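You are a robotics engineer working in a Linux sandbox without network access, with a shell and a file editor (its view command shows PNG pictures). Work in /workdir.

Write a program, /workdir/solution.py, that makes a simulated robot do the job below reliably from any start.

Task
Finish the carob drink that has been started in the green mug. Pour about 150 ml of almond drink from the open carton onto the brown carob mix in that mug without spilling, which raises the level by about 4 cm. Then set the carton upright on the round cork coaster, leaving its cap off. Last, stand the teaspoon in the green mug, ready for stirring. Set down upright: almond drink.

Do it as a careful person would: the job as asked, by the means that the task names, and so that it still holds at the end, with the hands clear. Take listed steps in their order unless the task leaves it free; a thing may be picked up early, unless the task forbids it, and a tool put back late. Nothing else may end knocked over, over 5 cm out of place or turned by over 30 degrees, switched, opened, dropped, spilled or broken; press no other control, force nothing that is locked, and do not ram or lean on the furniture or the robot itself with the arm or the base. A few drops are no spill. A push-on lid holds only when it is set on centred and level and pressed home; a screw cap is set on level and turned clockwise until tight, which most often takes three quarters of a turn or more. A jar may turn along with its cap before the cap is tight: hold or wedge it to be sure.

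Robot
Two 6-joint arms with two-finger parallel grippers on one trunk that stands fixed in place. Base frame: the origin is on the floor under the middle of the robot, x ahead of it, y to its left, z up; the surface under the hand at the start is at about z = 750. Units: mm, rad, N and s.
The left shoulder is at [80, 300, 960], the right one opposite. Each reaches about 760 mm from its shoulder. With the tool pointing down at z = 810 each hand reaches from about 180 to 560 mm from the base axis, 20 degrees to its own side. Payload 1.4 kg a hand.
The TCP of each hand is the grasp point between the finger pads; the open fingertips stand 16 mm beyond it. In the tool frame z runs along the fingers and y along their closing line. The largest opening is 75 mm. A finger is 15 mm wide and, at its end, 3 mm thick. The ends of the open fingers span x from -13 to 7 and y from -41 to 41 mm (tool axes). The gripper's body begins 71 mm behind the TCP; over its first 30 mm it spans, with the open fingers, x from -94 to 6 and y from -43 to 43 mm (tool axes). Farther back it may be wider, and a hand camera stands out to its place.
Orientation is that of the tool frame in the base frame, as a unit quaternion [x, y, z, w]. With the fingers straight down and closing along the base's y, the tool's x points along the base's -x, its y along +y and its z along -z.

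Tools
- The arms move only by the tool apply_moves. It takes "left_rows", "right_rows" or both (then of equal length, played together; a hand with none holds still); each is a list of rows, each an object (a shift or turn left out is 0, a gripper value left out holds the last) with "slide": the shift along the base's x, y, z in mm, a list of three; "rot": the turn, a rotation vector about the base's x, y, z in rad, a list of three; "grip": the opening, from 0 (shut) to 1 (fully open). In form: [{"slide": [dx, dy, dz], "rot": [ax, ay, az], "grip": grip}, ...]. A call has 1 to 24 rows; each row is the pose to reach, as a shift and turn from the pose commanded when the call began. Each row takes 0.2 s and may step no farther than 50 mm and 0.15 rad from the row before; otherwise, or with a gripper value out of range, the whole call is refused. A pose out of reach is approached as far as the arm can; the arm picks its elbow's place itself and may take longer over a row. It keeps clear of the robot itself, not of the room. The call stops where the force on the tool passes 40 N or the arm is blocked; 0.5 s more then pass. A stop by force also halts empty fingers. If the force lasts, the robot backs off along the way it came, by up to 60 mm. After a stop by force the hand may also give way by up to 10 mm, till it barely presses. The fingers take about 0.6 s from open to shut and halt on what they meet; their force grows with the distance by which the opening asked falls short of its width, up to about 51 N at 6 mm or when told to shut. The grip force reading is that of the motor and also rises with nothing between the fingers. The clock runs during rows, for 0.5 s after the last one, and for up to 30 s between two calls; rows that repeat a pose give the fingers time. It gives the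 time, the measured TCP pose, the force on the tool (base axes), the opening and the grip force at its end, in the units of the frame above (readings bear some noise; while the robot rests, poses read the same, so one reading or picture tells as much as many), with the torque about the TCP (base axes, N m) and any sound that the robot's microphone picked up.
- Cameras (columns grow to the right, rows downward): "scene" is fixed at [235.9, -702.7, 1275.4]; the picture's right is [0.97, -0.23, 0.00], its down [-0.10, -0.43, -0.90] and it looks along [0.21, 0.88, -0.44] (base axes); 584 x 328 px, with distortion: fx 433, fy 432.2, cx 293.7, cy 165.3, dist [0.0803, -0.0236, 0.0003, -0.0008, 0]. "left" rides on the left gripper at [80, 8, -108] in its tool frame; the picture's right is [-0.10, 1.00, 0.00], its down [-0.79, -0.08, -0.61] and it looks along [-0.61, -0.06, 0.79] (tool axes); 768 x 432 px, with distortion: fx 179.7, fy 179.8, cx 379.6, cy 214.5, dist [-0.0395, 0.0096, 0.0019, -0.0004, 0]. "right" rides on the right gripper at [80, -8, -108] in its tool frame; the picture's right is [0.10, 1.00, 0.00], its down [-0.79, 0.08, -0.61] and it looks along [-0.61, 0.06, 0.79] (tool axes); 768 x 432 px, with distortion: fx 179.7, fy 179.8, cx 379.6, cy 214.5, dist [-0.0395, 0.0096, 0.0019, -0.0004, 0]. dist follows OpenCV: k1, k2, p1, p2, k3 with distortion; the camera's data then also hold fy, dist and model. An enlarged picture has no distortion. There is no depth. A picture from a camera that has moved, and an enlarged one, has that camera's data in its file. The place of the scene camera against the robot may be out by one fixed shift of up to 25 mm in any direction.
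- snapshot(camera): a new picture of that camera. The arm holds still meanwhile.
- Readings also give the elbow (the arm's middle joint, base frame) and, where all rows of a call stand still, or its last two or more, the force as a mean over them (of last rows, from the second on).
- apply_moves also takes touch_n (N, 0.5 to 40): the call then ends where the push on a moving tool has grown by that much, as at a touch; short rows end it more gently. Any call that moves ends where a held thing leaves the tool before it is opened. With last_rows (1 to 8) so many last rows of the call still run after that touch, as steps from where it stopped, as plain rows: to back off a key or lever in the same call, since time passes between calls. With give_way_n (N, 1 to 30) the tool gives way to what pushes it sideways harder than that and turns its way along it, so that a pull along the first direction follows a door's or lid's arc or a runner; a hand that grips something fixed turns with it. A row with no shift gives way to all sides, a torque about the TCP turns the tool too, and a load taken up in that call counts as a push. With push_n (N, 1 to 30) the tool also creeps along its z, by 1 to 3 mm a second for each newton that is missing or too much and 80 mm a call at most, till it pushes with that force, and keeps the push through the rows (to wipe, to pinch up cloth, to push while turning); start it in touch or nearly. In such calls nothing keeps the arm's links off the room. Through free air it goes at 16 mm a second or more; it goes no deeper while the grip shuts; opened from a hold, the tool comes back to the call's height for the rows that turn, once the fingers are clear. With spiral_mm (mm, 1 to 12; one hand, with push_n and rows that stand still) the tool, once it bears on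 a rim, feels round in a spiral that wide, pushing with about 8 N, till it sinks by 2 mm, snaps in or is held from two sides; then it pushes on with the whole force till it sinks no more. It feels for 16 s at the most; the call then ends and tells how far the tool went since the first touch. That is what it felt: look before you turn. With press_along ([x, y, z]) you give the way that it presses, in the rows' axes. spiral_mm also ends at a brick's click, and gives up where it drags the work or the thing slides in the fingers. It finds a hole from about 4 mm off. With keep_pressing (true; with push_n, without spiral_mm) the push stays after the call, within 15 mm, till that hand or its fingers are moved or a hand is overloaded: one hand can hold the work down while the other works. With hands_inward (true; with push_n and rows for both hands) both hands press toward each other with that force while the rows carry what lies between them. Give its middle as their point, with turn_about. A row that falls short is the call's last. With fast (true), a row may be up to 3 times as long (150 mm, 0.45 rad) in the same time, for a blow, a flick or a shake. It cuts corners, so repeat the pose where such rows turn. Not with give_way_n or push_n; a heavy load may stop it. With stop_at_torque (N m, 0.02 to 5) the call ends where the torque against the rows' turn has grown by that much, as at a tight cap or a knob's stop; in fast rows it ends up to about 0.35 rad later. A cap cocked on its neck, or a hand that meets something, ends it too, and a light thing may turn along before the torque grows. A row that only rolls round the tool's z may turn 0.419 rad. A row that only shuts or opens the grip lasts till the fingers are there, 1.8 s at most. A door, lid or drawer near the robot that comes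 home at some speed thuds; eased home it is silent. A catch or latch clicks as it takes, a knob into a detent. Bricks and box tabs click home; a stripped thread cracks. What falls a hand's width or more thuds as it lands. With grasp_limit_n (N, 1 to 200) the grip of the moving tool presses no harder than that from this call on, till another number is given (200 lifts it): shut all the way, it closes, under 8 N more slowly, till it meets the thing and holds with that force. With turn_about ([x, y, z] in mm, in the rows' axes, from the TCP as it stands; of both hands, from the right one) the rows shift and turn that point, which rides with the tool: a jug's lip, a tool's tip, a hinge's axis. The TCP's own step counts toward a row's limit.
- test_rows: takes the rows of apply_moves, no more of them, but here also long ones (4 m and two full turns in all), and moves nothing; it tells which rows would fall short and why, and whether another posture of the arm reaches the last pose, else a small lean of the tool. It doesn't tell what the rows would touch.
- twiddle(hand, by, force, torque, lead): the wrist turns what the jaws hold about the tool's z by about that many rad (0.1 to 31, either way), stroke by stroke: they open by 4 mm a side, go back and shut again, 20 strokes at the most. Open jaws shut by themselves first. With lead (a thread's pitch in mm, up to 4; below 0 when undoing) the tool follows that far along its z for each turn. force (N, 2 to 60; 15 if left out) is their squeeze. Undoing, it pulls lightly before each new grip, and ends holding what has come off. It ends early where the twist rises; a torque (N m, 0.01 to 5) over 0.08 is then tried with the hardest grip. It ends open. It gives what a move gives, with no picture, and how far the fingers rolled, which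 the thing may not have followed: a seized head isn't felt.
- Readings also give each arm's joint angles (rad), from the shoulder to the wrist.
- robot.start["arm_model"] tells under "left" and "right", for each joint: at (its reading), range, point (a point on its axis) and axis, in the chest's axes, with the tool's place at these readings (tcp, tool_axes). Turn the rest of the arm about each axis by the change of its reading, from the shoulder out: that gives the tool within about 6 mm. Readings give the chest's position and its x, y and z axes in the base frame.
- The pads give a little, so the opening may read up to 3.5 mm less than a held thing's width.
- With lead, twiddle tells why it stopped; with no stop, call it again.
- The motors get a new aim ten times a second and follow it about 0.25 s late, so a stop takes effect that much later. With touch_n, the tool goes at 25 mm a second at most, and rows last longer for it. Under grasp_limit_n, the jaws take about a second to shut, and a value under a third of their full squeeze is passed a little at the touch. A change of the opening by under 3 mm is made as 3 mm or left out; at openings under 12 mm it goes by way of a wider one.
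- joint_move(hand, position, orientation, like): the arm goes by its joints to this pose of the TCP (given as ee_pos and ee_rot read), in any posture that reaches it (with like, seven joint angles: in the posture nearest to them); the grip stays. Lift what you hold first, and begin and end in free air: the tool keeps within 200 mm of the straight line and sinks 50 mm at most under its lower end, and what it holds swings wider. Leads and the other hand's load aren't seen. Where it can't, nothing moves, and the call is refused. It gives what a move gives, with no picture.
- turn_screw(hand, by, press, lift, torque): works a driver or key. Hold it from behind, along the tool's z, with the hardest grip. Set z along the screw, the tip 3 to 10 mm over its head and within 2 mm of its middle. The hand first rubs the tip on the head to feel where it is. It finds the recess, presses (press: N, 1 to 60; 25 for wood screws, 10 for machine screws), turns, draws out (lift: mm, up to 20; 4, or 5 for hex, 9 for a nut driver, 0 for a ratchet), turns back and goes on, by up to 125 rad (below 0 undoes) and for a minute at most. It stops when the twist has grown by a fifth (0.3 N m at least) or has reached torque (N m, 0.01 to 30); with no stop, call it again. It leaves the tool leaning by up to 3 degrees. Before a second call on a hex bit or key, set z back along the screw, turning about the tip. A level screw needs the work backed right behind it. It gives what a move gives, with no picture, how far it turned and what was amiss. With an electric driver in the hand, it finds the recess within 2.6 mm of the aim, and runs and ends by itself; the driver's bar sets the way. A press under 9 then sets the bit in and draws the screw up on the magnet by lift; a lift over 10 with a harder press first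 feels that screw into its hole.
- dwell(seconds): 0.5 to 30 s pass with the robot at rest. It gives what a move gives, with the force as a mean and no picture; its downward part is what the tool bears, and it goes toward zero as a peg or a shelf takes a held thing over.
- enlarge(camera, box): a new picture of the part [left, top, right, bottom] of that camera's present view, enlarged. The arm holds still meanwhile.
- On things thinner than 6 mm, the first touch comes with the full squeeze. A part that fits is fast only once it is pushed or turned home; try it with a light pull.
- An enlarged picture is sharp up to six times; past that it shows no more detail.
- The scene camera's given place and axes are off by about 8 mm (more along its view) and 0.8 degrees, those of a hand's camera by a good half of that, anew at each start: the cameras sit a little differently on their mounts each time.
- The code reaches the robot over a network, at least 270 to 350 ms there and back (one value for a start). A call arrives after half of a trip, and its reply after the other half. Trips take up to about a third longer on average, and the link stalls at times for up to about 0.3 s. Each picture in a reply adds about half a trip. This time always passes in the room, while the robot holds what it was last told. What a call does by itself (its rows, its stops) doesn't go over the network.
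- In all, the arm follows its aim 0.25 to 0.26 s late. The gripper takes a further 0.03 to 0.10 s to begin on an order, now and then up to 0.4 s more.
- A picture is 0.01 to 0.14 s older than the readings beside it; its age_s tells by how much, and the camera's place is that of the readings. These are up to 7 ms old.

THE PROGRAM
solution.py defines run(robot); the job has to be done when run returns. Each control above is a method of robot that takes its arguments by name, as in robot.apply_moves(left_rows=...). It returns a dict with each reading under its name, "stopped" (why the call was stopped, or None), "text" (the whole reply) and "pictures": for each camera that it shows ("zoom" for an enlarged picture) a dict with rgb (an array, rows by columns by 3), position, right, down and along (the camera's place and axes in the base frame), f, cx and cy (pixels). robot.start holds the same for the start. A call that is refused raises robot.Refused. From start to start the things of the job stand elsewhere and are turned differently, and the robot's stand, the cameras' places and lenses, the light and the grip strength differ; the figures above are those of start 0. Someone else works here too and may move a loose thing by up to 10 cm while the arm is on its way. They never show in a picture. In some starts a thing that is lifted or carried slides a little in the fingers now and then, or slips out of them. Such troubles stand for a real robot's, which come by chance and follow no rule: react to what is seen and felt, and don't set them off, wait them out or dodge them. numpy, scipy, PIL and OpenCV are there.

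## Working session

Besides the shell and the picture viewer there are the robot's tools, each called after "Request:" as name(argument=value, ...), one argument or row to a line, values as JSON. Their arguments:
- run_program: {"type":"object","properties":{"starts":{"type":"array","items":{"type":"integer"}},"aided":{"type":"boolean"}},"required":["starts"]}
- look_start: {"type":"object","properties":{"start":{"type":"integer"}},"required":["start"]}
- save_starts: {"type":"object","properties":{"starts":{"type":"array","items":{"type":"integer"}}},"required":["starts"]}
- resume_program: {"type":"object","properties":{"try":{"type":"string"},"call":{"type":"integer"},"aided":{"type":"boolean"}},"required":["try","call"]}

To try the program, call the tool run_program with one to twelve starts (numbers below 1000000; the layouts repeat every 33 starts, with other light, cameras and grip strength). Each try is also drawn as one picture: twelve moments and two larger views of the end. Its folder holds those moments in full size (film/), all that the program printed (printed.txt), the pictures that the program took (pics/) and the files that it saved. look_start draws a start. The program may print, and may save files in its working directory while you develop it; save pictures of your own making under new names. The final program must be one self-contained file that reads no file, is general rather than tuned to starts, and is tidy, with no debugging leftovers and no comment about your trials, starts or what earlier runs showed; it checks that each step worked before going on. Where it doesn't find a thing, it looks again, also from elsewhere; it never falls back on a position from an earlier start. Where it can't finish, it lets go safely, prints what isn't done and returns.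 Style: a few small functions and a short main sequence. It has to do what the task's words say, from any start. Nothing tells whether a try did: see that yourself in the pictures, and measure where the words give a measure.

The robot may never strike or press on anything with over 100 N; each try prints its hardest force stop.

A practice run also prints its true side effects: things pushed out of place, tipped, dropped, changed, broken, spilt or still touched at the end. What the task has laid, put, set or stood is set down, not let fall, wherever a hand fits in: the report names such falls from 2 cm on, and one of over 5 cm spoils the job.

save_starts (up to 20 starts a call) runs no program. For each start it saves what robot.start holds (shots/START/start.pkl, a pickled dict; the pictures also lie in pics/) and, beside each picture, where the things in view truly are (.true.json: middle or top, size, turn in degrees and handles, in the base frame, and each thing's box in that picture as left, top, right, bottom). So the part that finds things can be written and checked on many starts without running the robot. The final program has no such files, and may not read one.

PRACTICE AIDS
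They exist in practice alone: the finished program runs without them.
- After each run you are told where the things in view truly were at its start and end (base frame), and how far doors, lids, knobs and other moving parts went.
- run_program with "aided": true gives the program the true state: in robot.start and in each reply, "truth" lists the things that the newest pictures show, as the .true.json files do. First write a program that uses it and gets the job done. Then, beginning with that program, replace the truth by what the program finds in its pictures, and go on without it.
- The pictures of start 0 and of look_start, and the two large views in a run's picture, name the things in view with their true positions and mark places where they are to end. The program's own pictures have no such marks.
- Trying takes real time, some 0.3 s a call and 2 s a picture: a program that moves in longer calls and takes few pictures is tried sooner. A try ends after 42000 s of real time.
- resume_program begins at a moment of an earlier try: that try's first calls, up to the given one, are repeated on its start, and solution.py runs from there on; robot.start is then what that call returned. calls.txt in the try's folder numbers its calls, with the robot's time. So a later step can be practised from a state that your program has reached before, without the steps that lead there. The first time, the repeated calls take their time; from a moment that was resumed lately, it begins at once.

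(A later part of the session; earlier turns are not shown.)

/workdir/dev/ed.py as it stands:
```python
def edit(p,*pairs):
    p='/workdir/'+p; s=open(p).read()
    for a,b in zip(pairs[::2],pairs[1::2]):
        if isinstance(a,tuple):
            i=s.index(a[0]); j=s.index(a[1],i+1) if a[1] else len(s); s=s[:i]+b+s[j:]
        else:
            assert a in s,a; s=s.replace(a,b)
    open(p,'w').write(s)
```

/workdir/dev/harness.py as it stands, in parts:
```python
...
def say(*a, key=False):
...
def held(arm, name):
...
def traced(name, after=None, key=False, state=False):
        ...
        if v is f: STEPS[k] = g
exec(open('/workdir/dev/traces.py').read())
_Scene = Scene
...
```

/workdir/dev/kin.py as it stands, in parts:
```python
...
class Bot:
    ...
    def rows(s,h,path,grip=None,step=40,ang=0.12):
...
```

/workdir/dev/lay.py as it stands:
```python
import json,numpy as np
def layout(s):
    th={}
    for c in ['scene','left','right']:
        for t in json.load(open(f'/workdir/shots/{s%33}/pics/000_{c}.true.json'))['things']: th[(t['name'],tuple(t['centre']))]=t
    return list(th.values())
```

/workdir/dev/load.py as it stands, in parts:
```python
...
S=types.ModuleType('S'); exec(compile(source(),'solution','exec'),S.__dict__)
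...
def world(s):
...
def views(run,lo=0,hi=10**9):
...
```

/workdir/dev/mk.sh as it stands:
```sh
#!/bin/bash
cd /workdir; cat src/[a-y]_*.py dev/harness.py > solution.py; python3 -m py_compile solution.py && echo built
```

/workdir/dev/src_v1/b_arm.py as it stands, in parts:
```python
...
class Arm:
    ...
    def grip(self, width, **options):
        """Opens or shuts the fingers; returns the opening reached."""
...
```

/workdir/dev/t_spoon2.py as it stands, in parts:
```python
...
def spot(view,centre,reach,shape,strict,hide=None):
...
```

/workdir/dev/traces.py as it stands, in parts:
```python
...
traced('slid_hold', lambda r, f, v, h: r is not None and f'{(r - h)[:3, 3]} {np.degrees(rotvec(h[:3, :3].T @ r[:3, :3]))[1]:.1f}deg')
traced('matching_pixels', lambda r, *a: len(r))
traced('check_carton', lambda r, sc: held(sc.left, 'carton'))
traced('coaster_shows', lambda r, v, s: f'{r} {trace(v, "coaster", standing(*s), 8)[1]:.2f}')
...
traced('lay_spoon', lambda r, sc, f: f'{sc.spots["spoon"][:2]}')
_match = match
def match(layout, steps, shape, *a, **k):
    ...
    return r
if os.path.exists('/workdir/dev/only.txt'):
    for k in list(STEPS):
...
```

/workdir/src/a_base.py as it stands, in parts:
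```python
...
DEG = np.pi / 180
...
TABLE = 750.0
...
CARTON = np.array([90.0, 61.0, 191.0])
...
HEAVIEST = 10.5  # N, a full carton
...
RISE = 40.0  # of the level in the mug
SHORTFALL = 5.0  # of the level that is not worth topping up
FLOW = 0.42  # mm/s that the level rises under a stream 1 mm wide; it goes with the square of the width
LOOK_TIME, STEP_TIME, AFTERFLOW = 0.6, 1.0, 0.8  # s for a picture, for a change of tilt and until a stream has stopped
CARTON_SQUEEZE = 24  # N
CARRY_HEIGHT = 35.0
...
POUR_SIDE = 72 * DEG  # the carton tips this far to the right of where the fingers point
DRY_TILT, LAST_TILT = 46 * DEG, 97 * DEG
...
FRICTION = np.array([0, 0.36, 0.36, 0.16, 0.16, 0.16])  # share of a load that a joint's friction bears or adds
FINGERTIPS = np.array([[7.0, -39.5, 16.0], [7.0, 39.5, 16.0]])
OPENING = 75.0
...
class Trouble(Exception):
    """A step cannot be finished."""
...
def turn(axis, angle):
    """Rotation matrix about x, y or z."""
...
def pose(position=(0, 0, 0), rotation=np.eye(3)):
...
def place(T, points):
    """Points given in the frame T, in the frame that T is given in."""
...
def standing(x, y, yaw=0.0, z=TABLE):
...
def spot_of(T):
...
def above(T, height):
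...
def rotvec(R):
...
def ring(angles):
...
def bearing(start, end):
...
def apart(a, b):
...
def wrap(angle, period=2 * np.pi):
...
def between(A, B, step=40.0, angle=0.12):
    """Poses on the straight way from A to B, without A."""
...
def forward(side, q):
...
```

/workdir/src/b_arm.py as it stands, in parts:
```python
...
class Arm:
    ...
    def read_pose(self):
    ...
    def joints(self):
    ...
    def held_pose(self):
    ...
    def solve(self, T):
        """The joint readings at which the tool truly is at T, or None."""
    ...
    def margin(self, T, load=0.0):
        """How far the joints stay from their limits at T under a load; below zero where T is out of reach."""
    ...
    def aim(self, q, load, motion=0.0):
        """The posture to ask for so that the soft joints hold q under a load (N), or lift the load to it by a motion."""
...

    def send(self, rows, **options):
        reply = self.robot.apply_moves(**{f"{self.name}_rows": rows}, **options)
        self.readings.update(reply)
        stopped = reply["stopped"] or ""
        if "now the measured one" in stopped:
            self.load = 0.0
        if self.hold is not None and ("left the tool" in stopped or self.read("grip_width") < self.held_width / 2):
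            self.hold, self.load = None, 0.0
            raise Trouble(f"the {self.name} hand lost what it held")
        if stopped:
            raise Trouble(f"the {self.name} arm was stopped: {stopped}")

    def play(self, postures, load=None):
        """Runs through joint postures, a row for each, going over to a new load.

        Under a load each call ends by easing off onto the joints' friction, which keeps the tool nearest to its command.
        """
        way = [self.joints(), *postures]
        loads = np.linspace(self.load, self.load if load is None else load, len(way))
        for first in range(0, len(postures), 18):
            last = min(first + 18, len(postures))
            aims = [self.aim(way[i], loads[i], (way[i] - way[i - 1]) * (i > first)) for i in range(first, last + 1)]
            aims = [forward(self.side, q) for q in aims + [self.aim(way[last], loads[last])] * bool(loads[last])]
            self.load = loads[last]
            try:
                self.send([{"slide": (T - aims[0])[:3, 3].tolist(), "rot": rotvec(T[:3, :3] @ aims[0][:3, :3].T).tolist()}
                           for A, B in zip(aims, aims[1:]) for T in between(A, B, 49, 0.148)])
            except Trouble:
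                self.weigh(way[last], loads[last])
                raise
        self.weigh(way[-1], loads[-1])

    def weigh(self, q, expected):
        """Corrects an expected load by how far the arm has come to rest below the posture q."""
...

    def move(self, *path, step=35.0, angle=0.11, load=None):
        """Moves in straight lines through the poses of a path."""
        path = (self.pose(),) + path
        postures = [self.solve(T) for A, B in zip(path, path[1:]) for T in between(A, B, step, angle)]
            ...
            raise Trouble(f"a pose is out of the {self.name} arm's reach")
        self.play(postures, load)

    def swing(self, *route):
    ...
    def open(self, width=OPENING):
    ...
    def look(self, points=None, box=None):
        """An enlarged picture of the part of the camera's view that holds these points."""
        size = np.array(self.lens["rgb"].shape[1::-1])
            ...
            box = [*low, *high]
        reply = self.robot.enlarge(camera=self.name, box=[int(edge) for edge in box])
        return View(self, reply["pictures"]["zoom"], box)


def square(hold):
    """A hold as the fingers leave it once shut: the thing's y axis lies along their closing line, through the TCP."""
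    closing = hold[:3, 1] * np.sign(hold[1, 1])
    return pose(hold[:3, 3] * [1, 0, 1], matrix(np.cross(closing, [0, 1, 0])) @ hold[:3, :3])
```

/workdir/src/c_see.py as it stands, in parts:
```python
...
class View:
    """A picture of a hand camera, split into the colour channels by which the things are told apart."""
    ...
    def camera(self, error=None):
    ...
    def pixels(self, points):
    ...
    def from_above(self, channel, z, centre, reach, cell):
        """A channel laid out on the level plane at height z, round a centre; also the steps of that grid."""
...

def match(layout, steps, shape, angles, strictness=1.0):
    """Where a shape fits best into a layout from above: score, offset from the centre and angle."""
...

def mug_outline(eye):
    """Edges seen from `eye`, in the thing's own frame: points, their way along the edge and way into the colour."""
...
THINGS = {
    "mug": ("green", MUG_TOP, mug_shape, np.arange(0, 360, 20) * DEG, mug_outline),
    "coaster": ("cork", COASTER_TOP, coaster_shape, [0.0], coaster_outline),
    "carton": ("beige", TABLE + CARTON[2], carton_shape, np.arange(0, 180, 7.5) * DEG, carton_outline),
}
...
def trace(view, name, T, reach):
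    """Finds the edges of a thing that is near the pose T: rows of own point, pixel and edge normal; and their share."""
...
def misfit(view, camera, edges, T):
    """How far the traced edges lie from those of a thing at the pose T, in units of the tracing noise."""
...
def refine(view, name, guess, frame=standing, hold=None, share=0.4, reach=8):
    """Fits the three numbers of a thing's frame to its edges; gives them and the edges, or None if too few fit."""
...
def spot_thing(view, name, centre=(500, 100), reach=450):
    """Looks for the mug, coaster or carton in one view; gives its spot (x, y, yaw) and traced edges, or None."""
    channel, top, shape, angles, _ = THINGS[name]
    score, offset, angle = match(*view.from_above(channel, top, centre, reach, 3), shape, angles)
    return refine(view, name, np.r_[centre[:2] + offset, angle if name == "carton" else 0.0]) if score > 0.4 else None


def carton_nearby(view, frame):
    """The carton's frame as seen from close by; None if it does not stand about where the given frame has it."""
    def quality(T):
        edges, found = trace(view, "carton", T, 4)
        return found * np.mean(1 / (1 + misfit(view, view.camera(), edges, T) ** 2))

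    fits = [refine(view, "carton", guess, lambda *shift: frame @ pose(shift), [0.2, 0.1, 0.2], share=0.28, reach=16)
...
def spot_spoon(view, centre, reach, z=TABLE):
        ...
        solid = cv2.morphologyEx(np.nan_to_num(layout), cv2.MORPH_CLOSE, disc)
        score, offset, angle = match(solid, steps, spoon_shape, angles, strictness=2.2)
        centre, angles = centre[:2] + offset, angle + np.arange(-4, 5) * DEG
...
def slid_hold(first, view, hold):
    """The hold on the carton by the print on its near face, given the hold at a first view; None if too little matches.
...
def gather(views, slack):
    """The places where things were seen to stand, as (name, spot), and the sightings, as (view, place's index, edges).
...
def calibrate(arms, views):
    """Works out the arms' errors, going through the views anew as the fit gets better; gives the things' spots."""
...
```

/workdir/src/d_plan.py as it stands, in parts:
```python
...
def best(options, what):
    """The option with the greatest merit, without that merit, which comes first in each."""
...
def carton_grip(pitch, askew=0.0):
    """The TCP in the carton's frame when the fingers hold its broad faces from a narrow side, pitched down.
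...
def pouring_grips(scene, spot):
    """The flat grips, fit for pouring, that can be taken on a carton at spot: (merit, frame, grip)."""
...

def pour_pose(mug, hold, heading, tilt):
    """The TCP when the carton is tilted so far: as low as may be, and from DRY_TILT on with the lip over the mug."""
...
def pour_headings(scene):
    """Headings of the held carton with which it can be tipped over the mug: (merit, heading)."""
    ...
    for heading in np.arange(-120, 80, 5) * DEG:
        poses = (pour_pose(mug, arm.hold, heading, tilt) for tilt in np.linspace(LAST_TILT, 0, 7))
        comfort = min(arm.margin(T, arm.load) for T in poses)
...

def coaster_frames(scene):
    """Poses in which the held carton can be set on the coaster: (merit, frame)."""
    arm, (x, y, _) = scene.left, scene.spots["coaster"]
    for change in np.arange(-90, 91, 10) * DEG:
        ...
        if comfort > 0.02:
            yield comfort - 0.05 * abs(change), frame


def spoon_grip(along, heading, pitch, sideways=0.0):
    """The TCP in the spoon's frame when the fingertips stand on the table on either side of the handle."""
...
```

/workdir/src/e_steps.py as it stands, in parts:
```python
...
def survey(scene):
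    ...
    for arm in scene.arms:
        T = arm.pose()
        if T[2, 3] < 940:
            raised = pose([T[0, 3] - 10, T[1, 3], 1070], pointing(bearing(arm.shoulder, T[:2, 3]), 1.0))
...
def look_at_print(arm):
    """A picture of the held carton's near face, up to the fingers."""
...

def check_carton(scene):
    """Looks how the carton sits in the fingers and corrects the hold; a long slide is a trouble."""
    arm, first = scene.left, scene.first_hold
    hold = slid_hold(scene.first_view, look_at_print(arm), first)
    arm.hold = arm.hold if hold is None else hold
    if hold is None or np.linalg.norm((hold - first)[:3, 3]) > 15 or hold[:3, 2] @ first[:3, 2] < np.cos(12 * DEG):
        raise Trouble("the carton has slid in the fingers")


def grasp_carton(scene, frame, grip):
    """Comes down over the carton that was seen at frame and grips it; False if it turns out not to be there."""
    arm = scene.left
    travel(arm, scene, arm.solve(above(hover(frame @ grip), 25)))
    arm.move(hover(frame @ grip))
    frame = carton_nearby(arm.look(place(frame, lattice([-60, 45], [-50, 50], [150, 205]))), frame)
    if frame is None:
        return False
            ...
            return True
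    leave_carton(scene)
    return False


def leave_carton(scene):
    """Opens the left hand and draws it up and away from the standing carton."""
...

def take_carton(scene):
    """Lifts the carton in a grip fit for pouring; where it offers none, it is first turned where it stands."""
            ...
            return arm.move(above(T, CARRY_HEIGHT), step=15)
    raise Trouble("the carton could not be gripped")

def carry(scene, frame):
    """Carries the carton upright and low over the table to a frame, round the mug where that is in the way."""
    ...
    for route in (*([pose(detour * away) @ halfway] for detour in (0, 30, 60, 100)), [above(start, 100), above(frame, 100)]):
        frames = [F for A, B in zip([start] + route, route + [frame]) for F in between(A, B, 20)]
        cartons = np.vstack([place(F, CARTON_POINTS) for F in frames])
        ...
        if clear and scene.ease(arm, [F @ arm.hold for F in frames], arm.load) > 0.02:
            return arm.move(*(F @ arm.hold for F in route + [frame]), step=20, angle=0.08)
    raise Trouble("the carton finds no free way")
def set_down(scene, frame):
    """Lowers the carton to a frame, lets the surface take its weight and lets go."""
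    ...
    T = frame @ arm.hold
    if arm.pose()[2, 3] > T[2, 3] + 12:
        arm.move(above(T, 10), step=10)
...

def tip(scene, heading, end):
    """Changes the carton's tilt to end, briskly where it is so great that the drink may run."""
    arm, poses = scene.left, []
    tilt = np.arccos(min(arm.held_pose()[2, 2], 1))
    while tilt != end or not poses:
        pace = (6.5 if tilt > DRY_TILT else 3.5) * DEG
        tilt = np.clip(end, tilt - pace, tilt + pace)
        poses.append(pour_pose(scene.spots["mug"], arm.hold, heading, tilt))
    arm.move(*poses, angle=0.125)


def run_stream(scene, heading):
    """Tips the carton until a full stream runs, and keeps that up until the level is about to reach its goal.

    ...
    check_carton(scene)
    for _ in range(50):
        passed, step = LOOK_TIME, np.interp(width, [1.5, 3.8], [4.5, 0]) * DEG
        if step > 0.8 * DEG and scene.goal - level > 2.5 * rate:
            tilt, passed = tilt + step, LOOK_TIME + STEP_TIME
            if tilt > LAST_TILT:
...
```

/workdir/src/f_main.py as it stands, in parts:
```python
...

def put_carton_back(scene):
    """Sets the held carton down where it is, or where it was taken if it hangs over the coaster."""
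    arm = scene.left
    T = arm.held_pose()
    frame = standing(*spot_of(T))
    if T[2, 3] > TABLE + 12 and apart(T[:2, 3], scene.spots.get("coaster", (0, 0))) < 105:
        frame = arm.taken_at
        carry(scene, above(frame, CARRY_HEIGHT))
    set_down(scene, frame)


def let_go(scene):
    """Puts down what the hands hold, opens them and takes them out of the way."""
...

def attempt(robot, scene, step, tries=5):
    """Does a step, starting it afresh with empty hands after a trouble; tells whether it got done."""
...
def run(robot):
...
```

```bash
cd /workdir/dev; cp -r ../src src_v2; cat > e1.py <<'E'
from ed import edit
edit('src/a_base.py',
'SHORTFALL = 5.0', 'SHORTFALL = 4.0',
'LOOK_TIME, STEP_TIME, AFTERFLOW = 0.6, 1.0, 0.8  # s for a picture, for a change of tilt and until a stream has stopped\n',
'LOOK_TIME, STEP_TIME, AFTERFLOW = 0.6, 1.0, 1.25  # s for a picture, for a change of tilt and until a stream has stopped\n'
'YIELD = 7.5 / DEG  # how far the level rises for a further tilt of the carton\n',
'FINGERTIPS =', 'MOST_DROOP = 0.195  # rad that the tool may hang below its command; much more counts as a blocked arm\nFINGERTIPS =')
edit('src/b_arm.py',
('    def send(', '    def send('[:0] + '        reply = self.robot.apply_moves'),
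'''    def droop(self, T):
        """The angle by which the load turns the tool away from its command at T."""
        q = self.solve(T)
        return 0.0 if q is None else np.linalg.norm(rotvec(forward(self.side, self.aim(q, self.load))[:3, :3]
                                                           @ forward(self.side, q)[:3, :3].T))

    def send(self, rows, **options):
''',
('    def play(', '    def weigh('),
'''    def rows(self, way, loads):
        """The rows of a call that leads along a way of postures, of which the first is the present one.

        Under a load they end by easing off onto the joints' friction, which keeps the tool nearest to its command.
        """
        aims = [self.aim(q, load, q - before) for before, q, load in zip(way[:1] + way, way, loads)]
        aims = [forward(self.side, q) for q in aims + [self.aim(way[-1], loads[-1])]]
        return [{"slide": (T - aims[0])[:3, 3].tolist(), "rot": rotvec(T[:3, :3] @ aims[0][:3, :3].T).tolist()}
                for A, B in zip(aims, aims[1:]) for T in between(A, B, 49, 0.148)]

    def play(self, postures, load=None):
        """Runs through joint postures, a row for each, going over to a new load in the last five."""
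        way, first = [self.joints(), *postures], 0
        loads = np.interp(np.arange(len(way))[::-1], [0, 5], [self.load if load is None else load, self.load])
        while first < len(postures):
            last = min(first + 23, len(postures))
            while len(rows := self.rows(way[first:last + 1], loads[first:last + 1])) > 24:
                last -= 1
            first, self.load = last, loads[last]
            try:
                self.send(rows)
            except Trouble:
                self.weigh(way[last], loads[last])
                raise
        self.weigh(way[-1], loads[-1])

''',
'''    def move(self, *path, step=35.0, angle=0.11, load=None):
        """Moves in straight lines through the poses of a path."""
''','''    def move(self, *path, step=35.0, angle=0.11, load=None):
        """Moves in straight lines through the poses of a path, and goes over to a new load at its end."""
''',
'''        self.play(postures, load)
''','''        self.play(postures + postures[-1:] * (0 if load is None else 5), load)
''',
('        reply = self.robot.enlarge(', '\n\ndef square'),
'''        for _ in range(3):
            picture = self.robot.enlarge(camera=self.name, box=[int(edge) for edge in box])["pictures"]["zoom"]
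            if np.linalg.norm(picture["position"] - (self.read_pose() @ self.mount)[:3, 3]) < 2.2:
                break
            self.readings.update(self.robot.dwell(seconds=0.5))
        return View(self, picture, box)
''',
'''"""An enlarged picture of the part of the camera's view that holds these points."""''',
'''"""An enlarged picture of the part of the camera's view that holds these points, taken once the arm is still."""''')
edit('src/c_see.py',
('def match(', 'def mug_outline'),
'''def matches(layout, steps, shape, angles, strictness=1.0):
    """The places where a shape fits into a layout from above, the best first: score, offset from the centre and angle."""
    cell = steps[1] - steps[0]
    span = np.arange(-(90 // cell), 90 // cell + 1) * cell
    x, y = np.meshgrid(span, span, indexing="ij")
    layout, scores = np.nan_to_num(layout).astype(np.float32), []
    for angle in angles:
        on, off = shape(x * np.cos(angle) + y * np.sin(angle), y * np.cos(angle) - x * np.sin(angle))
        scores.append(cv2.filter2D(layout, -1, (on / on.sum() - strictness * off / off.sum()).astype(np.float32),
                                   borderType=cv2.BORDER_CONSTANT))
    score = np.max(scores, axis=0)
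    for _ in range(5):
        i, j = np.unravel_index(score.argmax(), score.shape)
        yield score[i, j], steps[[i, j]], angles[np.argmax([each[i, j] for each in scores])]
        score[np.hypot(steps[:, None] - steps[i], steps - steps[j]) < 35] = 0


''',
('    score, offset, angle = match(*view', '\n\ndef carton_nearby'),
'''    for score, offset, angle in matches(*view.from_above(channel, top, centre, reach, 3), shape, angles):
        found = score > 0.4 and refine(view, name, np.r_[centre[:2] + offset, angle if name == "carton" else 0.0])
        if found:
            return found
    return None
''',
'match(solid, steps, spoon_shape, angles, strictness=2.2)', 'next(matches(solid, steps, spoon_shape, angles, strictness=2.2))')
edit('src/d_plan.py',
('        poses = (pour_pose(mug, arm.hold', '\n\ndef coaster_frames'),
'''        poses = [pour_pose(mug, arm.hold, heading, tilt) for tilt in np.linspace(LAST_TILT, 0, 7)]
        comfort = min(arm.margin(T, arm.load) for T in poses)
        if comfort > 0:
            droop = max(arm.droop(T) for T in poses[:4])
            yield min(comfort, 0.2) - 2.5 * max(droop - 0.16, 0) - 0.02 * abs(heading - bearing(arm.shoulder, mug)), heading
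''',
'''            yield comfort - 0.05 * abs(change), frame


def spoon_grip''','''            yield min(comfort, 0.2) - 2 * max(arm.droop(frame @ arm.hold) - MOST_DROOP, 0) - 0.05 * abs(change), frame


def spoon_grip''',
'def pour_pose(', '''def carried(arm, frame):
    """The TCP for carrying the carton at a frame, leant forward where its weight would make the wrist droop too far."""
    lean = np.clip(5 * (arm.droop(frame @ arm.hold) - MOST_DROOP), 0, 0.3)
    return above(frame @ pose(rotation=turn("y", lean)), CARTON[0] / 2 * lean) @ arm.hold


def pour_pose(''')
edit('src/e_steps.py',
('def check_carton', 'def grasp_carton'),
'''def check_carton(scene):
    """Looks how the carton sits in the fingers and corrects the hold; a long slide is a trouble.

    An upright carton whose print has gone out of sight has slid all the way down to the table.
    """
    arm, first, frame = scene.left, scene.first_hold, scene.left.held_pose()
    hold = slid_hold(scene.first_view, look_at_print(arm), first)
    if hold is not None:
        arm.hold = hold
    elif frame[2, 2] > np.cos(25 * DEG):
        arm.hold = np.linalg.inv(above(frame, TABLE - frame[2, 3])) @ arm.pose()
    if hold is None or np.linalg.norm((hold - first)[:3, 3]) > 20 or hold[:3, 2] @ first[:3, 2] < np.cos(12 * DEG):
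        raise Trouble("the carton has slid in the fingers")


''',
'def take_carton(', '''def lift_carton(scene):
    """Takes up the carton's weight, which shows by how far the arm then sags, and raises it to be carried."""
    arm = scene.left
    frame, T = standing(*spot_of(arm.held_pose())), arm.pose()
    arm.play([arm.joints()] * 3 + [arm.solve(above(T, height)) for height in (8, 20)], load=0.75 * HEAVIEST)
    arm.move(carried(arm, above(frame, CARRY_HEIGHT)), step=15, angle=0.08)


def take_carton(''',
('            T = arm.pose()\n            arm.play([arm.joints()] * 3', '    raise Trouble("the carton could not be gripped")'),
'            return lift_carton(scene)\n',
'''            return arm.move(*(F @ arm.hold for F in route + [frame]), step=20, angle=0.08)''',
'''            return arm.move(*(carried(arm, F) for F in frames), angle=0.125)''',
'for F in between(A, B, 20)]','for F in between(A, B, 20, 0.08)]',
('    if arm.pose()[2, 3] > T[2, 3] + 12:', '    leave_carton(scene)\n\n\ndef watch_mug'),
'''    arm.move(above(T, min(arm.pose()[2, 3] - T[2, 3], 10)), T, step=8, angle=0.06, load=0)
''',
('def tip(', 'def run_stream'),
'''def tip(scene, heading, end):
    """Changes the carton's tilt to end, briskly where it is so great that the drink may run."""
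    arm, poses, axis = scene.left, [], scene.left.held_pose()[:3, 2]
    tilt = np.arctan2(axis @ ring(heading - POUR_SIDE), axis[2])
    while tilt != end or not poses:
        pace = (6.5 if tilt > DRY_TILT else 4.5) * DEG
        tilt = np.clip(end, tilt - pace, tilt + pace)
        T = pour_pose(scene.spots["mug"], arm.hold, heading, tilt)
        poses.append(carried(arm, T @ np.linalg.inv(arm.hold)) if tilt < 15 * DEG else T)
    arm.move(*poses, angle=0.125)


''',
('        passed, step = LOOK_TIME', '            tilt, passed = tilt + step'),
'''        passed = LOOK_TIME
        step = min(np.interp(width, [1.5, 3.8], [4.5, 0]) * DEG, (scene.goal - level + 4.5 * (2 - width)) / YIELD)
        if step > 0.8 * DEG:
''',
'    for _ in range(50):\n        passed', '    for _ in range(60):\n        passed')
edit('src/f_main.py',
('def put_carton_back', 'def let_go'),
'''def put_carton_back(scene):
    """Sets the held carton down where it is, or where it was taken if it would come to stand on the coaster's edge."""
    arm = scene.left
    frame = standing(*spot_of(arm.held_pose()))
    if apart(frame[:2, 3], scene.spots.get("coaster", (0, 0))) < 105:
        frame = arm.taken_at
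        lift_carton(scene)
        carry(scene, above(frame, CARRY_HEIGHT))
    set_down(scene, frame)


''',
('def attempt(', 'STEPS ='),
'''def succeeds(robot, scene, action):
    try:
        action(scene)
    except (Trouble, robot.Refused) as trouble:
        print(f"{action.__name__}: {trouble}")
        return False
    return True


def attempt(robot, scene, step, tries=6):
    """Does a step, starting it afresh with empty hands after a trouble; tells whether it got done."""
    for _ in range(tries):
        if succeeds(robot, scene, step):
            return True
        if not any(succeeds(robot, scene, let_go) for _ in range(3)):
            break
    return False


''')
edit('dev/traces.py',
('_match = match', "if os.path.exists"),
'''_matches = matches
def matches(layout, steps, shape, *a, **k):
    for r in _matches(layout, steps, shape, *a, **k):
        if shape is spoon_shape and steps[1] - steps[0] == 1: say(f'spoon score {r[0]:.2f}')
        yield r
traced('lift_carton', lambda r, sc: held(sc.left, 'carton') + f' droop {sc.left.droop(sc.left.pose()):.2f}')
traced('get_ready_to_pour', lambda r, sc: f'heading {np.degrees(r):.0f}')
''', "traced('matching_pixels', lambda r, *a: len(r))\n", "")
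E
python3 e1.py && sh mk.sh; sed -n 62,72p ../src/b_arm.py; grep -n "def set_down" -A8 ../src/e_steps.py
```

```text
built
        q = self.solve(T)
        if q is None:
            return -1.0
        both = np.array([q, self.aim(q, load)])
        return min((both - JOINT_MIN).min(), (JOINT_MAX - both).min(), both[:, 2].min() - ELBOW_OFFSET - 0.15)

    def levers(self, q):
        """How fast each joint raises the load."""
        heights = [place(forward(self.side, q + nudge), self.load_point)[2] for nudge in np.eye(7, 6) * 1e-4]
        return (np.array(heights[:6]) - heights[6]) / 1e-4

177:def set_down(scene, frame):
178-    """Lowers the carton to a frame, lets the surface take its weight and lets go."""
179-    arm = scene.left
180-    T = frame @ arm.hold
181-    arm.move(above(T, min(arm.pose()[2, 3] - T[2, 3], 10)), T, step=8, angle=0.06, load=0)
182-    leave_carton(scene)
183-
184-
185-def watch_mug(arm, scene):
```

```bash
cd /workdir/dev; cat > e1.py <<'E'
from ed import edit
edit('src/d_plan.py',
('    lean = np.clip(5 *', '\n\ndef pour_pose'),
'''    T = frame @ arm.hold
    for lean in np.arange(0.02, 0.31, 0.02):
        leant = frame @ pose(CARTON_MIDDLE + CARTON[0] / 2 * lean * UP, turn("y", lean)) @ pose(-CARTON_MIDDLE) @ arm.hold
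        if arm.droop(T) < MOST_DROOP or arm.margin(leant, arm.load) < 0.02:
            break
        T = leant
    return T
''')
edit('src/e_steps.py', 'if tilt < 15 * DEG else T)', 'if tilt == 0 else T)')
E
python3 e1.py && sh mk.sh; cat > t.py <<'E'
from load import *
import time
np.set_printoptions(precision=2,suppress=True,linewidth=200)
D=S.DEG
for s in range(33):
    sc=world(s); a=sc.left; mug=sc.spots['mug']; spot=sc.spots['carton']
    opts=list(S.pouring_grips(sc,spot)); line=f'{s:2d} '
    if opts: frame,grip=S.best(opts,'')
    else: frame,grip=S.standing(spot[0],spot[1],S.bearing(a.shoulder,spot)),S.carton_grip(18*D)
    a.hold=grip; a.load_point=S.place(np.linalg.inv(a.hold),S.CARTON_MIDDLE); a.load=10.5; del sc.spots['carton']
    def c(F):
        T=S.carried(a,F); return f'{a.droop(T):.2f}/{np.degrees(np.arccos((T@np.linalg.inv(a.hold))[2,2])):.0f}'
    t=time.time(); h,=S.best(S.pour_headings(sc),''); t=time.time()-t
    P=[S.pour_pose(mug,a.hold,h,t*D) for t in (97,80,63,46,0)]
    line+=f'pitch {np.degrees(np.arcsin(-grip[2,2])):.0f}{"" if opts else "*"} lift {c(S.above(frame,35))} head {h/D:.0f} m {min(a.margin(T,10.5) for T in P):.2f} droop {np.array([a.droop(T) for T in P[:4]])} wait {c(P[4]@np.linalg.inv(a.hold))}'
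    a.load=9.3; F,=S.best(S.coaster_frames(sc),''); line+=f' coaster {c(S.above(F,35))} turn {S.wrap(S.spot_of(F)[2]-S.bearing(a.shoulder,F[:2,3]))/D:.0f} {t:.1f}s'
    print(line)
E
python3 t.py
```

```text
built
 0 pitch 18 lift 0.15/0 head -20 m 0.19 droop [0.11 0.12 0.13 0.16] wait 0.20/17 coaster 0.19/0 turn -40 0.2s
 1 pitch 30 lift 0.12/0 head -30 m 0.24 droop [0.11 0.13 0.14 0.16] wait 0.19/13 coaster 0.19/1 turn -30 0.2s
 2 pitch 18 lift 0.21/17 head -5 m 0.23 droop [0.13 0.13 0.13 0.15] wait 0.21/17 coaster 0.19/0 turn -40 0.2s
 3 pitch 18* lift 0.20/17 head -25 m 0.35 droop [0.11 0.12 0.14 0.16] wait 0.21/17 coaster 0.19/5 turn -40 0.2s
 4 pitch 18 lift 0.17/0 head -25 m 0.30 droop [0.11 0.12 0.13 0.16] wait 0.20/17 coaster 0.19/0 turn -30 0.2s
 5 pitch 18 lift 0.19/0 head -25 m 0.27 droop [0.12 0.12 0.13 0.15] wait 0.20/17 coaster 0.19/0 turn -40 0.2s
 6 pitch 18 lift 0.20/17 head -15 m 0.31 droop [0.11 0.12 0.13 0.16] wait 0.20/17 coaster 0.18/0 turn -40 0.2s
 7 pitch 18 lift 0.13/0 head -25 m 0.22 droop [0.11 0.12 0.14 0.17] wait 0.20/17 coaster 0.19/1 turn -30 0.2s
 8 pitch 18 lift 0.19/8 head -15 m 0.30 droop [0.12 0.13 0.14 0.16] wait 0.21/17 coaster 0.19/0 turn -30 0.2s
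 9 pitch 18 lift 0.18/0 head -10 m 0.26 droop [0.12 0.13 0.13 0.16] wait 0.21/17 coaster 0.19/0 turn -40 0.2s
10 pitch 18 lift 0.19/7 head -20 m 0.26 droop [0.12 0.12 0.13 0.15] wait 0.21/17 coaster 0.21/7 turn -30 0.2s
11 pitch 18* lift 0.21/17 head -15 m 0.34 droop [0.11 0.12 0.14 0.16] wait 0.21/17 coaster 0.19/0 turn -40 0.2s
12 pitch 18 lift 0.19/15 head -15 m 0.31 droop [0.11 0.12 0.13 0.16] wait 0.21/17 coaster 0.19/3 turn 40 0.3s
13 pitch 26 lift 0.13/0 head -30 m 0.20 droop [0.12 0.13 0.14 0.15] wait 0.19/16 coaster 0.19/1 turn -30 0.3s
14 pitch 18 lift 0.18/0 head -10 m 0.29 droop [0.12 0.13 0.14 0.16] wait 0.21/17 coaster 0.19/2 turn -30 0.3s
15 pitch 18 lift 0.19/6 head -15 m 0.31 droop [0.11 0.12 0.13 0.16] wait 0.21/17 coaster 0.19/0 turn -40 0.2s
16 pitch 30 lift 0.19/9 head -35 m 0.28 droop [0.11 0.13 0.14 0.17] wait 0.19/9 coaster 0.19/0 turn -30 0.2s
17 pitch 18 lift 0.20/17 head -15 m 0.28 droop [0.12 0.12 0.13 0.15] wait 0.21/17 coaster 0.19/3 turn -20 0.2s
18 pitch 18 lift 0.15/0 head -20 m 0.28 droop [0.11 0.12 0.13 0.15] wait 0.20/17 coaster 0.19/0 turn -40 0.2s
19 pitch 18 lift 0.18/0 head -15 m 0.30 droop [0.11 0.12 0.13 0.16] wait 0.21/17 coaster 0.19/1 turn -30 0.3s
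20 pitch 26 lift 0.13/0 head -15 m 0.20 droop [0.12 0.13 0.13 0.15] wait 0.19/10 coaster 0.19/0 turn -40 0.3s
21 pitch 18 lift 0.20/17 head -25 m 0.30 droop [0.11 0.12 0.14 0.16] wait 0.20/17 coaster 0.19/0 turn -40 0.3s
22 pitch 18 lift 0.20/17 head -30 m 0.34 droop [0.11 0.12 0.14 0.16] wait 0.20/17 coaster 0.19/0 turn -40 0.3s
23 pitch 18 lift 0.18/0 head -10 m 0.24 droop [0.12 0.13 0.13 0.15] wait 0.21/17 coaster 0.19/6 turn 30 0.2s
24 pitch 18* lift 0.21/17 head -10 m 0.24 droop [0.12 0.13 0.14 0.16] wait 0.21/17 coaster 0.19/0 turn -40 0.2s
25 pitch 18 lift 0.20/17 head -25 m 0.19 droop [0.11 0.12 0.13 0.16] wait 0.20/17 coaster 0.19/0 turn -40 0.3s
26 pitch 18* lift 0.20/17 head -20 m 0.35 droop [0.11 0.12 0.14 0.16] wait 0.21/17 coaster 0.19/2 turn -30 0.3s
27 pitch 18 lift 0.21/17 head -15 m 0.31 droop [0.11 0.12 0.14 0.16] wait 0.21/17 coaster 0.19/0 turn -40 0.3s
28 pitch 18 lift 0.21/17 head -15 m 0.30 droop [0.12 0.12 0.13 0.16] wait 0.21/17 coaster 0.19/2 turn -40 0.3s
29 pitch 18* lift 0.20/17 head -25 m 0.30 droop [0.11 0.12 0.13 0.16] wait 0.21/17 coaster 0.19/5 turn 20 0.2s
30 pitch 18 lift 0.15/0 head -20 m 0.31 droop [0.11 0.12 0.13 0.16] wait 0.20/17 coaster 0.18/0 turn -40 0.3s
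31 pitch 18 lift 0.15/0 head -25 m 0.16 droop [0.11 0.13 0.16 0.19] wait 0.19/10 coaster 0.19/5 turn -20 0.2s
32 pitch 18* lift 0.22/17 head -25 m 0.27 droop [0.12 0.13 0.13 0.16] wait 0.21/17 coaster 0.19/5 turn -40 0.2s
```

```bash
cd /workdir/dev; sed -i 's/MOST_DROOP = 0.195/MOST_DROOP = 0.21/' ../src/a_base.py; sed -i 's/np.arange(0.02, 0.31, 0.02)/np.arange(0.02, 0.27, 0.02)/' ../src/d_plan.py; sh mk.sh; cat > t.py <<'E'
from load import *
import glob,os,collections
np.set_printoptions(precision=0,suppress=True,linewidth=200)
cnt=collections.Counter()
for d in sorted(glob.glob('/workdir/runs/016_*')+glob.glob('/workdir/runs/027_*')):
    run=os.path.basename(d); V,P=views(run)
    last=P[max(P)].arms
    for i,v in V.items():
        if i<=28: v.arm.error=last[v.arm.name].error; v.arm.white=last[v.arm.name].white
        if v.lens['f']>520 and i<=28: continue
        for name in S.THINGS:
            if name not in v.p.true: continue
            t=v.p.true[name]; px=v.pixels(np.r_[t[:2],S.THINGS[name][1]]); inside=(px>25).all() and (px<np.array(v.lens['rgb'].shape[1::-1])-25).all()
            if i>28 and (i%3 or name=='carton' and last['left'] is not None and v.p.arms['left'].hold is not None): continue
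            f=S.spot_thing(v,name) if i<=28 else S.spot_thing(v,name,t[:2]+[40,-30],180)
            k='none' if f is None else 'ok' if S.apart(f[0],t)<20 else 'WRONG'
            cnt[i<=28,name,k,bool(inside)]+=1
            if k=='WRONG' or (k=='none' and inside and i<=28): print(run,i,name,k,f and f[0][:2],t[:2])
print(sorted(cnt.items()))
E
time python3 t.py
```

```text
built
016_start11 8 carton none None [558. 241.]
016_start11 28 mug none None [486.  55.]
016_start11 180 carton WRONG [608. 102.] [620.  81.]
016_start46 111 coaster WRONG [739. 125.] [539.  85.]
016_start46 150 coaster WRONG [595. 196.] [539.  85.]
016_start50 5 coaster WRONG [870. 482.] [431. 290.]
016_start50 8 coaster none None [431. 290.]
016_start50 12 coaster WRONG [927. 514.] [431. 290.]
016_start50 16 mug none None [498.   6.]
016_start53 8 carton none None [458. 291.]
016_start53 16 coaster none None [643. 265.]
016_start53 114 carton WRONG [595. 461.] [649. 266.]
016_start53 132 carton WRONG [684. 261.] [649. 266.]
016_start57 16 coaster none None [588.  72.]
016_start57 23 coaster none None [588.  72.]
016_start57 28 coaster none None [588.  72.]
016_start57 156 carton WRONG [698.   2.] [560.  80.]
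016_start59 16 mug none None [468.  16.]
016_start59 19 mug none None [468.  16.]
016_start59 23 mug none None [468.  16.]
016_start59 28 mug none None [468.  16.]
016_start59 123 mug WRONG [475.  -4.] [468.  16.]
016_start59 174 carton WRONG [556. 319.] [540. 213.]
016_start59 186 carton WRONG [538. 300.] [540. 213.]
016_start59 198 coaster WRONG [640. 337.] [544. 218.]
016_start59 198 carton WRONG [496. 385.] [540. 213.]
016_start62 10 coaster WRONG [861. 506.] [436. 228.]
016_start62 16 mug none None [436. -46.]
016_start62 234 mug WRONG [444. -65.] [436. -46.]
016_start67 8 carton none None [458. 281.]
027_start4 216 carton WRONG [472. 121.] [449. 133.]
027_start57 17 coaster none None [588.  72.]
027_start57 26 coaster none None [588.  72.]
027_start59 17 mug none None [468.  16.]
027_start59 21 mug none None [468.  16.]
027_start59 26 mug none None [468.  16.]
027_start59 213 carton WRONG [454. 176.] [545. 218.]
027_start67 8 carton none None [458. 281.]
027_start67 39 carton WRONG [453. 426.] [458. 281.]
027_start67 213 coaster WRONG [692. 141.] [587.  56.]
027_start67 213 carton WRONG [625. 435.] [581.  56.]
027_start67 240 coaster WRONG [705. 155.] [587.  56.]
027_start67 240 carton WRONG [601. 399.] [581.  56.]
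027_start67 288 coaster WRONG [672. 164.] [587.  56.]
027_start67 339 carton WRONG [475. 380.] [581.  56.]
027_start67 357 carton WRONG [606.  45.] [581.  56.]
027_start67 363 carton WRONG [604.  46.] [581.  56.]
[((False, 'carton', 'WRONG', True), 15), ((False, 'carton', 'none', False), 32), ((False, 'carton', 'none', True), 40), ((False, 'carton', 'ok', True), 21), ((False, 'coaster', 'WRONG', True), 6), ((False, 'coaster', 'none', False), 83), ((False, 'coaster', 'none', True), 61), ((False, 'coaster', 'ok', False), 4), ((False, 'coaster', 'ok', True), 76), ((False, 'mug', 'WRONG', True), 2), ((False, 'mug', 'none', False), 59), ((False, 'mug', 'none', True), 27), ((False, 'mug', 'ok', True), 142), ((True, 'carton', 'none', True), 4), ((True, 'carton', 'ok', True), 100), ((True, 'coaster', 'WRONG', True), 3), ((True, 'coaster', 'none', True), 7), ((True, 'coaster', 'ok', True), 94), ((True, 'mug', 'none', True), 10), ((True, 'mug', 'ok', True), 94)]
real	1m37.969s
user	1m34.151s
sys	0m3.816s
```

```bash
cd /workdir/dev; cat > t_det.py <<'E'
from load import *
import glob,os,collections
np.set_printoptions(precision=2,suppress=True,linewidth=200)
R=[]
for d in sorted(glob.glob('/workdir/runs/016_*')+glob.glob('/workdir/runs/027_*')):
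    run=os.path.basename(d); V,P=views(run)
    last=P[max(P)].arms
    for i,v in V.items():
        if i<=28: v.arm.error=last[v.arm.name].error; v.arm.white=last[v.arm.name].white
        if v.lens['f']>520 and i<=28: continue
        for name in S.THINGS:
            if name not in v.p.true: continue
            t=v.p.true[name]
            if i>28 and (i%2 or name=='carton' and v.p.arms['left'].hold is not None): continue
            centre,reach=(np.array([500,100]),450) if i<=28 else (t[:2]+[40,-30],180)
            ch,top,shape,angles,_=S.THINGS[name]
            for rank,(score,off,ang) in enumerate(S.matches(*v.from_above(ch,top,centre,reach,3),shape,angles)):
                f=score>0.4 and S.refine(v,name,np.r_[centre+off,ang if name=='carton' else 0.])
                if f:
                    T=S.standing(*f[0]); e,found=S.trace(v,name,T,4); m=abs(S.misfit(v,v.camera(),e,T))
                    R.append((name,S.apart(f[0],t)<30,rank,score,found*np.mean(m<3),found*np.mean(m<1.2),run,i,f[0][:2].round()))
pickle.dump(R,open('D.pkl','wb'))
for name in S.THINGS:
    for ok in (True,False):
        A=np.array([r[2:6] for r in R if r[0]==name and r[1]==ok],float)
        if len(A): print(name,ok,len(A),'rank>0',(A[:,0]>0).sum(),*[np.percentile(A[:,k],[0,5,25,50,75,100]) for k in (1,2,3)])
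for r in R:
    if not r[1]: print(r[0],r[2],'%.2f %.2f %.2f'%r[3:6],*r[6:])
E
time python3 t_det.py
```

```text
mug True 315 rank>0 52 [0.47 0.69 0.72 0.81 0.87 0.96] [0.39 0.65 0.87 0.89 0.96 1.  ] [0.22 0.57 0.8  0.85 0.93 1.  ]
mug False 2 rank>0 1 [0.45 0.48 0.56 0.67 0.78 0.9 ] [0.44 0.45 0.46 0.47 0.49 0.5 ] [0.28 0.29 0.31 0.35 0.39 0.43]
coaster True 189 rank>0 0 [0.42 0.54 0.86 0.93 0.95 0.98] [0.4  0.57 0.78 1.   1.   1.  ] [0.17 0.42 0.72 0.82 1.   1.  ]
coaster False 24 rank>0 15 [0.41 0.42 0.44 0.48 0.52 0.7 ] [0.4  0.42 0.45 0.5  0.56 0.62] [0.2  0.23 0.3  0.4  0.45 0.53]
carton True 144 rank>0 0 [0.41 0.56 0.77 0.82 0.86 0.95] [0.41 0.61 0.83 0.89 0.97 1.  ] [0.31 0.41 0.75 0.81 0.9  1.  ]
carton False 38 rank>0 23 [0.4  0.41 0.43 0.45 0.49 0.68] [0.39 0.43 0.49 0.58 0.73 0.85] [0.22 0.31 0.36 0.46 0.59 0.73]
carton 1 0.44 0.48 0.36 016_start11 19 [573. 304.]
carton 1 0.46 0.43 0.33 016_start11 23 [567. 303.]
carton 2 0.45 0.75 0.60 016_start11 23 [782. 207.]
carton 0 0.66 0.44 0.38 016_start11 140 [636. 445.]
carton 1 0.43 0.71 0.60 016_start46 23 [767. 130.]
coaster 0 0.51 0.45 0.30 016_start46 150 [595. 196.]
coaster 1 0.49 0.50 0.25 016_start46 150 [619. 177.]
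coaster 0 0.46 0.60 0.47 016_start50 5 [870. 482.]
coaster 1 0.54 0.62 0.40 016_start50 10 [947. 507.]
coaster 0 0.65 0.50 0.43 016_start50 12 [927. 514.]
coaster 1 0.44 0.47 0.42 016_start50 23 [942. 447.]
mug 2 0.90 0.50 0.43 016_start50 70 [522. -48.]
carton 0 0.50 0.60 0.44 016_start53 94 [583. 428.]
carton 1 0.47 0.52 0.41 016_start53 94 [622. 412.]
carton 2 0.43 0.83 0.65 016_start53 94 [623. 412.]
carton 0 0.51 0.58 0.37 016_start53 114 [595. 461.]
carton 1 0.42 0.52 0.42 016_start53 114 [651. 446.]
carton 0 0.45 0.85 0.48 016_start53 132 [684. 261.]
carton 0 0.45 0.85 0.46 016_start53 134 [685. 261.]
carton 0 0.46 0.77 0.48 016_start53 140 [691. 260.]
carton 1 0.44 0.39 0.33 016_start53 140 [618. 274.]
carton 1 0.40 0.73 0.65 016_start57 23 [764. 157.]
carton 0 0.64 0.57 0.57 016_start57 156 [698.   2.]
carton 1 0.58 0.57 0.57 016_start57 156 [697.   3.]
carton 2 0.56 0.57 0.57 016_start57 156 [697.   5.]
carton 3 0.51 0.57 0.57 016_start57 156 [697.   7.]
coaster 1 0.46 0.53 0.23 016_start59 5 [894. 413.]
carton 1 0.46 0.75 0.73 016_start59 23 [771. 134.]
coaster 0 0.42 0.45 0.38 016_start59 148 [652. 321.]
carton 0 0.50 0.45 0.41 016_start59 170 [554. 367.]
carton 1 0.43 0.41 0.31 016_start59 170 [543. 386.]
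carton 0 0.44 0.58 0.53 016_start59 174 [556. 319.]
carton 0 0.46 0.65 0.35 016_start59 182 [555. 505.]
carton 1 0.44 0.45 0.34 016_start59 182 [587. 492.]
carton 0 0.42 0.59 0.53 016_start59 186 [538. 300.]
carton 0 0.43 0.50 0.35 016_start59 190 [487. 202.]
coaster 0 0.51 0.53 0.45 016_start59 198 [640. 337.]
carton 2 0.42 0.83 0.71 016_start59 198 [496. 385.]
coaster 1 0.47 0.57 0.47 016_start62 5 [783. 479.]
coaster 1 0.51 0.50 0.45 016_start62 8 [904. 464.]
coaster 0 0.70 0.55 0.40 016_start62 10 [861. 506.]
coaster 1 0.44 0.45 0.40 016_start62 10 [911. 431.]
coaster 1 0.62 0.57 0.42 016_start62 12 [839. 524.]
coaster 1 0.57 0.45 0.20 016_start62 23 [848. 419.]
coaster 2 0.48 0.40 0.35 016_start62 23 [912. 318.]
coaster 1 0.47 0.53 0.30 027_start4 5 [915. 150.]
coaster 1 0.41 0.42 0.30 027_start4 11 [923. 116.]
coaster 1 0.42 0.42 0.25 027_start4 13 [916. 123.]
coaster 1 0.42 0.42 0.32 027_start4 17 [934. 106.]
carton 1 0.42 0.75 0.67 027_start57 26 [764. 157.]
coaster 1 0.44 0.45 0.23 027_start59 5 [901. 411.]
carton 1 0.43 0.47 0.22 027_start59 23 [430. 182.]
carton 1 0.44 0.71 0.60 027_start59 26 [770. 133.]
carton 0 0.68 0.46 0.46 027_start59 134 [584. 208.]
carton 0 0.49 0.53 0.33 027_start59 188 [506. 228.]
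carton 0 0.49 0.58 0.38 027_start59 236 [445. 165.]
carton 2 0.41 0.63 0.44 027_start59 236 [455. 186.]
carton 1 0.41 0.73 0.67 027_start67 26 [800. 164.]
carton 1 0.50 0.75 0.65 027_start67 34 [532. 364.]
mug 0 0.45 0.44 0.28 027_start67 208 [482. -32.]
coaster 0 0.51 0.60 0.53 027_start67 240 [705. 155.]
carton 1 0.46 0.44 0.27 027_start67 240 [601. 399.]
coaster 0 0.47 0.55 0.45 027_start67 286 [690. 147.]
coaster 0 0.55 0.57 0.45 027_start67 288 [672. 164.]
real	2m0.728s
user	1m56.789s
sys	0m3.472s
```

```bash
cd /workdir/dev; cat > e1.py <<'E'
from ed import edit
edit('src/c_see.py',
('    """Looks for the mug, coaster or carton in one view', '\n\ndef carton_nearby'),
'''    """Looks for the mug, coaster or carton in one view; gives its spot (x, y, yaw) and traced edges, or None.

    The worse a place matches in colour, the more of the thing's edges have to show there.
    """
    channel, top, shape, angles, _ = THINGS[name]
    for score, offset, angle in matches(*view.from_above(channel, top, centre, reach, 3), shape, angles):
        guess = np.r_[centre[:2] + offset, angle if name == "carton" else 0.0]
        found = score > 0.5 and refine(view, name, guess, share=0.46 / score)
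        if found:
            return found
    return None
''')
E
python3 e1.py; cat > t_cal.py <<'E'
from load import *
import glob,os,time
np.set_printoptions(precision=0,suppress=True,linewidth=200)
for d in sorted(sum((glob.glob(f'/workdir/runs/{p}*') for p in sys.argv[1:]),[])):
    run=os.path.basename(d); V,P=views(run,0,40)
    end=int([l for l in open(d+'/trace.txt') if '] survey' in l][0].split(']')[0][1:])
    V={i:v for i,v in V.items() if i<=end and v.lens['f']<520}; st=pickle.load(open(d+'/states.pkl','rb'))[1]
    arms={h:P[end].arms[h] for h in S.SIDE}
    for h,a in arms.items(): a.error=a.error*0; a.tips=st[end+1]['arms'][h]['tips']
    for v in V.values(): v.arm=arms[v.arm.name]
    V=list(V.values()); t=time.time(); n0=len(S.gather(V,120)[1])
    spots=S.calibrate(list(arms.values()),V); tr=P[end].true
    print(run,len(V),n0,len(S.gather(V,8)[1]),{k:(s-tr[k])[:2] for k,s in spots.items()},f'{time.time()-t:.0f}s')
E
python3 t_cal.py 016 027
```

```text
016_start11 8 22 23 {'coaster': array([-0.,  2.]), 'mug': array([1., 3.]), 'carton': array([2., 2.])} 24s
016_start46 8 22 22 {'mug': array([-2.,  2.]), 'coaster': array([-3.,  1.]), 'carton': array([3., 1.])} 19s
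016_start50 8 20 19 {'coaster': array([3., 2.]), 'mug': array([-1., -1.]), 'carton': array([3., 1.])} 19s
016_start53 8 20 21 {'coaster': array([ 4., -3.]), 'mug': array([ 3., -0.]), 'carton': array([ 6., -0.])} 17s
016_start57 8 21 21 {'coaster': array([-4.,  1.]), 'mug': array([-3.,  1.]), 'carton': array([-0.,  2.])} 17s
016_start59 8 19 20 {'mug': array([-1.,  1.]), 'coaster': array([-0.,  2.]), 'carton': array([2., 2.])} 17s
016_start62 8 16 18 {'coaster': array([-0.,  3.]), 'mug': array([-2.,  1.]), 'carton': array([4., 2.])} 19s
016_start67 8 22 23 {'coaster': array([-7., -1.]), 'carton': array([2., 0.]), 'mug': array([-4., -0.])} 16s
027_start4 8 20 21 {'mug': array([-0.,  2.]), 'coaster': array([-0.,  2.]), 'carton': array([6., 0.])} 17s
027_start57 8 21 21 {'coaster': array([-5.,  4.]), 'mug': array([-3.,  4.]), 'carton': array([-0.,  4.])} 21s
027_start59 8 19 19 {'mug': array([-0.,  0.]), 'coaster': array([ 1., -0.]), 'carton': array([3., 1.])} 21s
027_start67 8 22 23 {'coaster': array([-3.,  0.]), 'carton': array([4., 1.]), 'mug': array([-1.,  1.])} 21s
```

```bash
cd /workdir/dev; sh mk.sh; ls only.txt 2>/dev/null
```

```text
built
```

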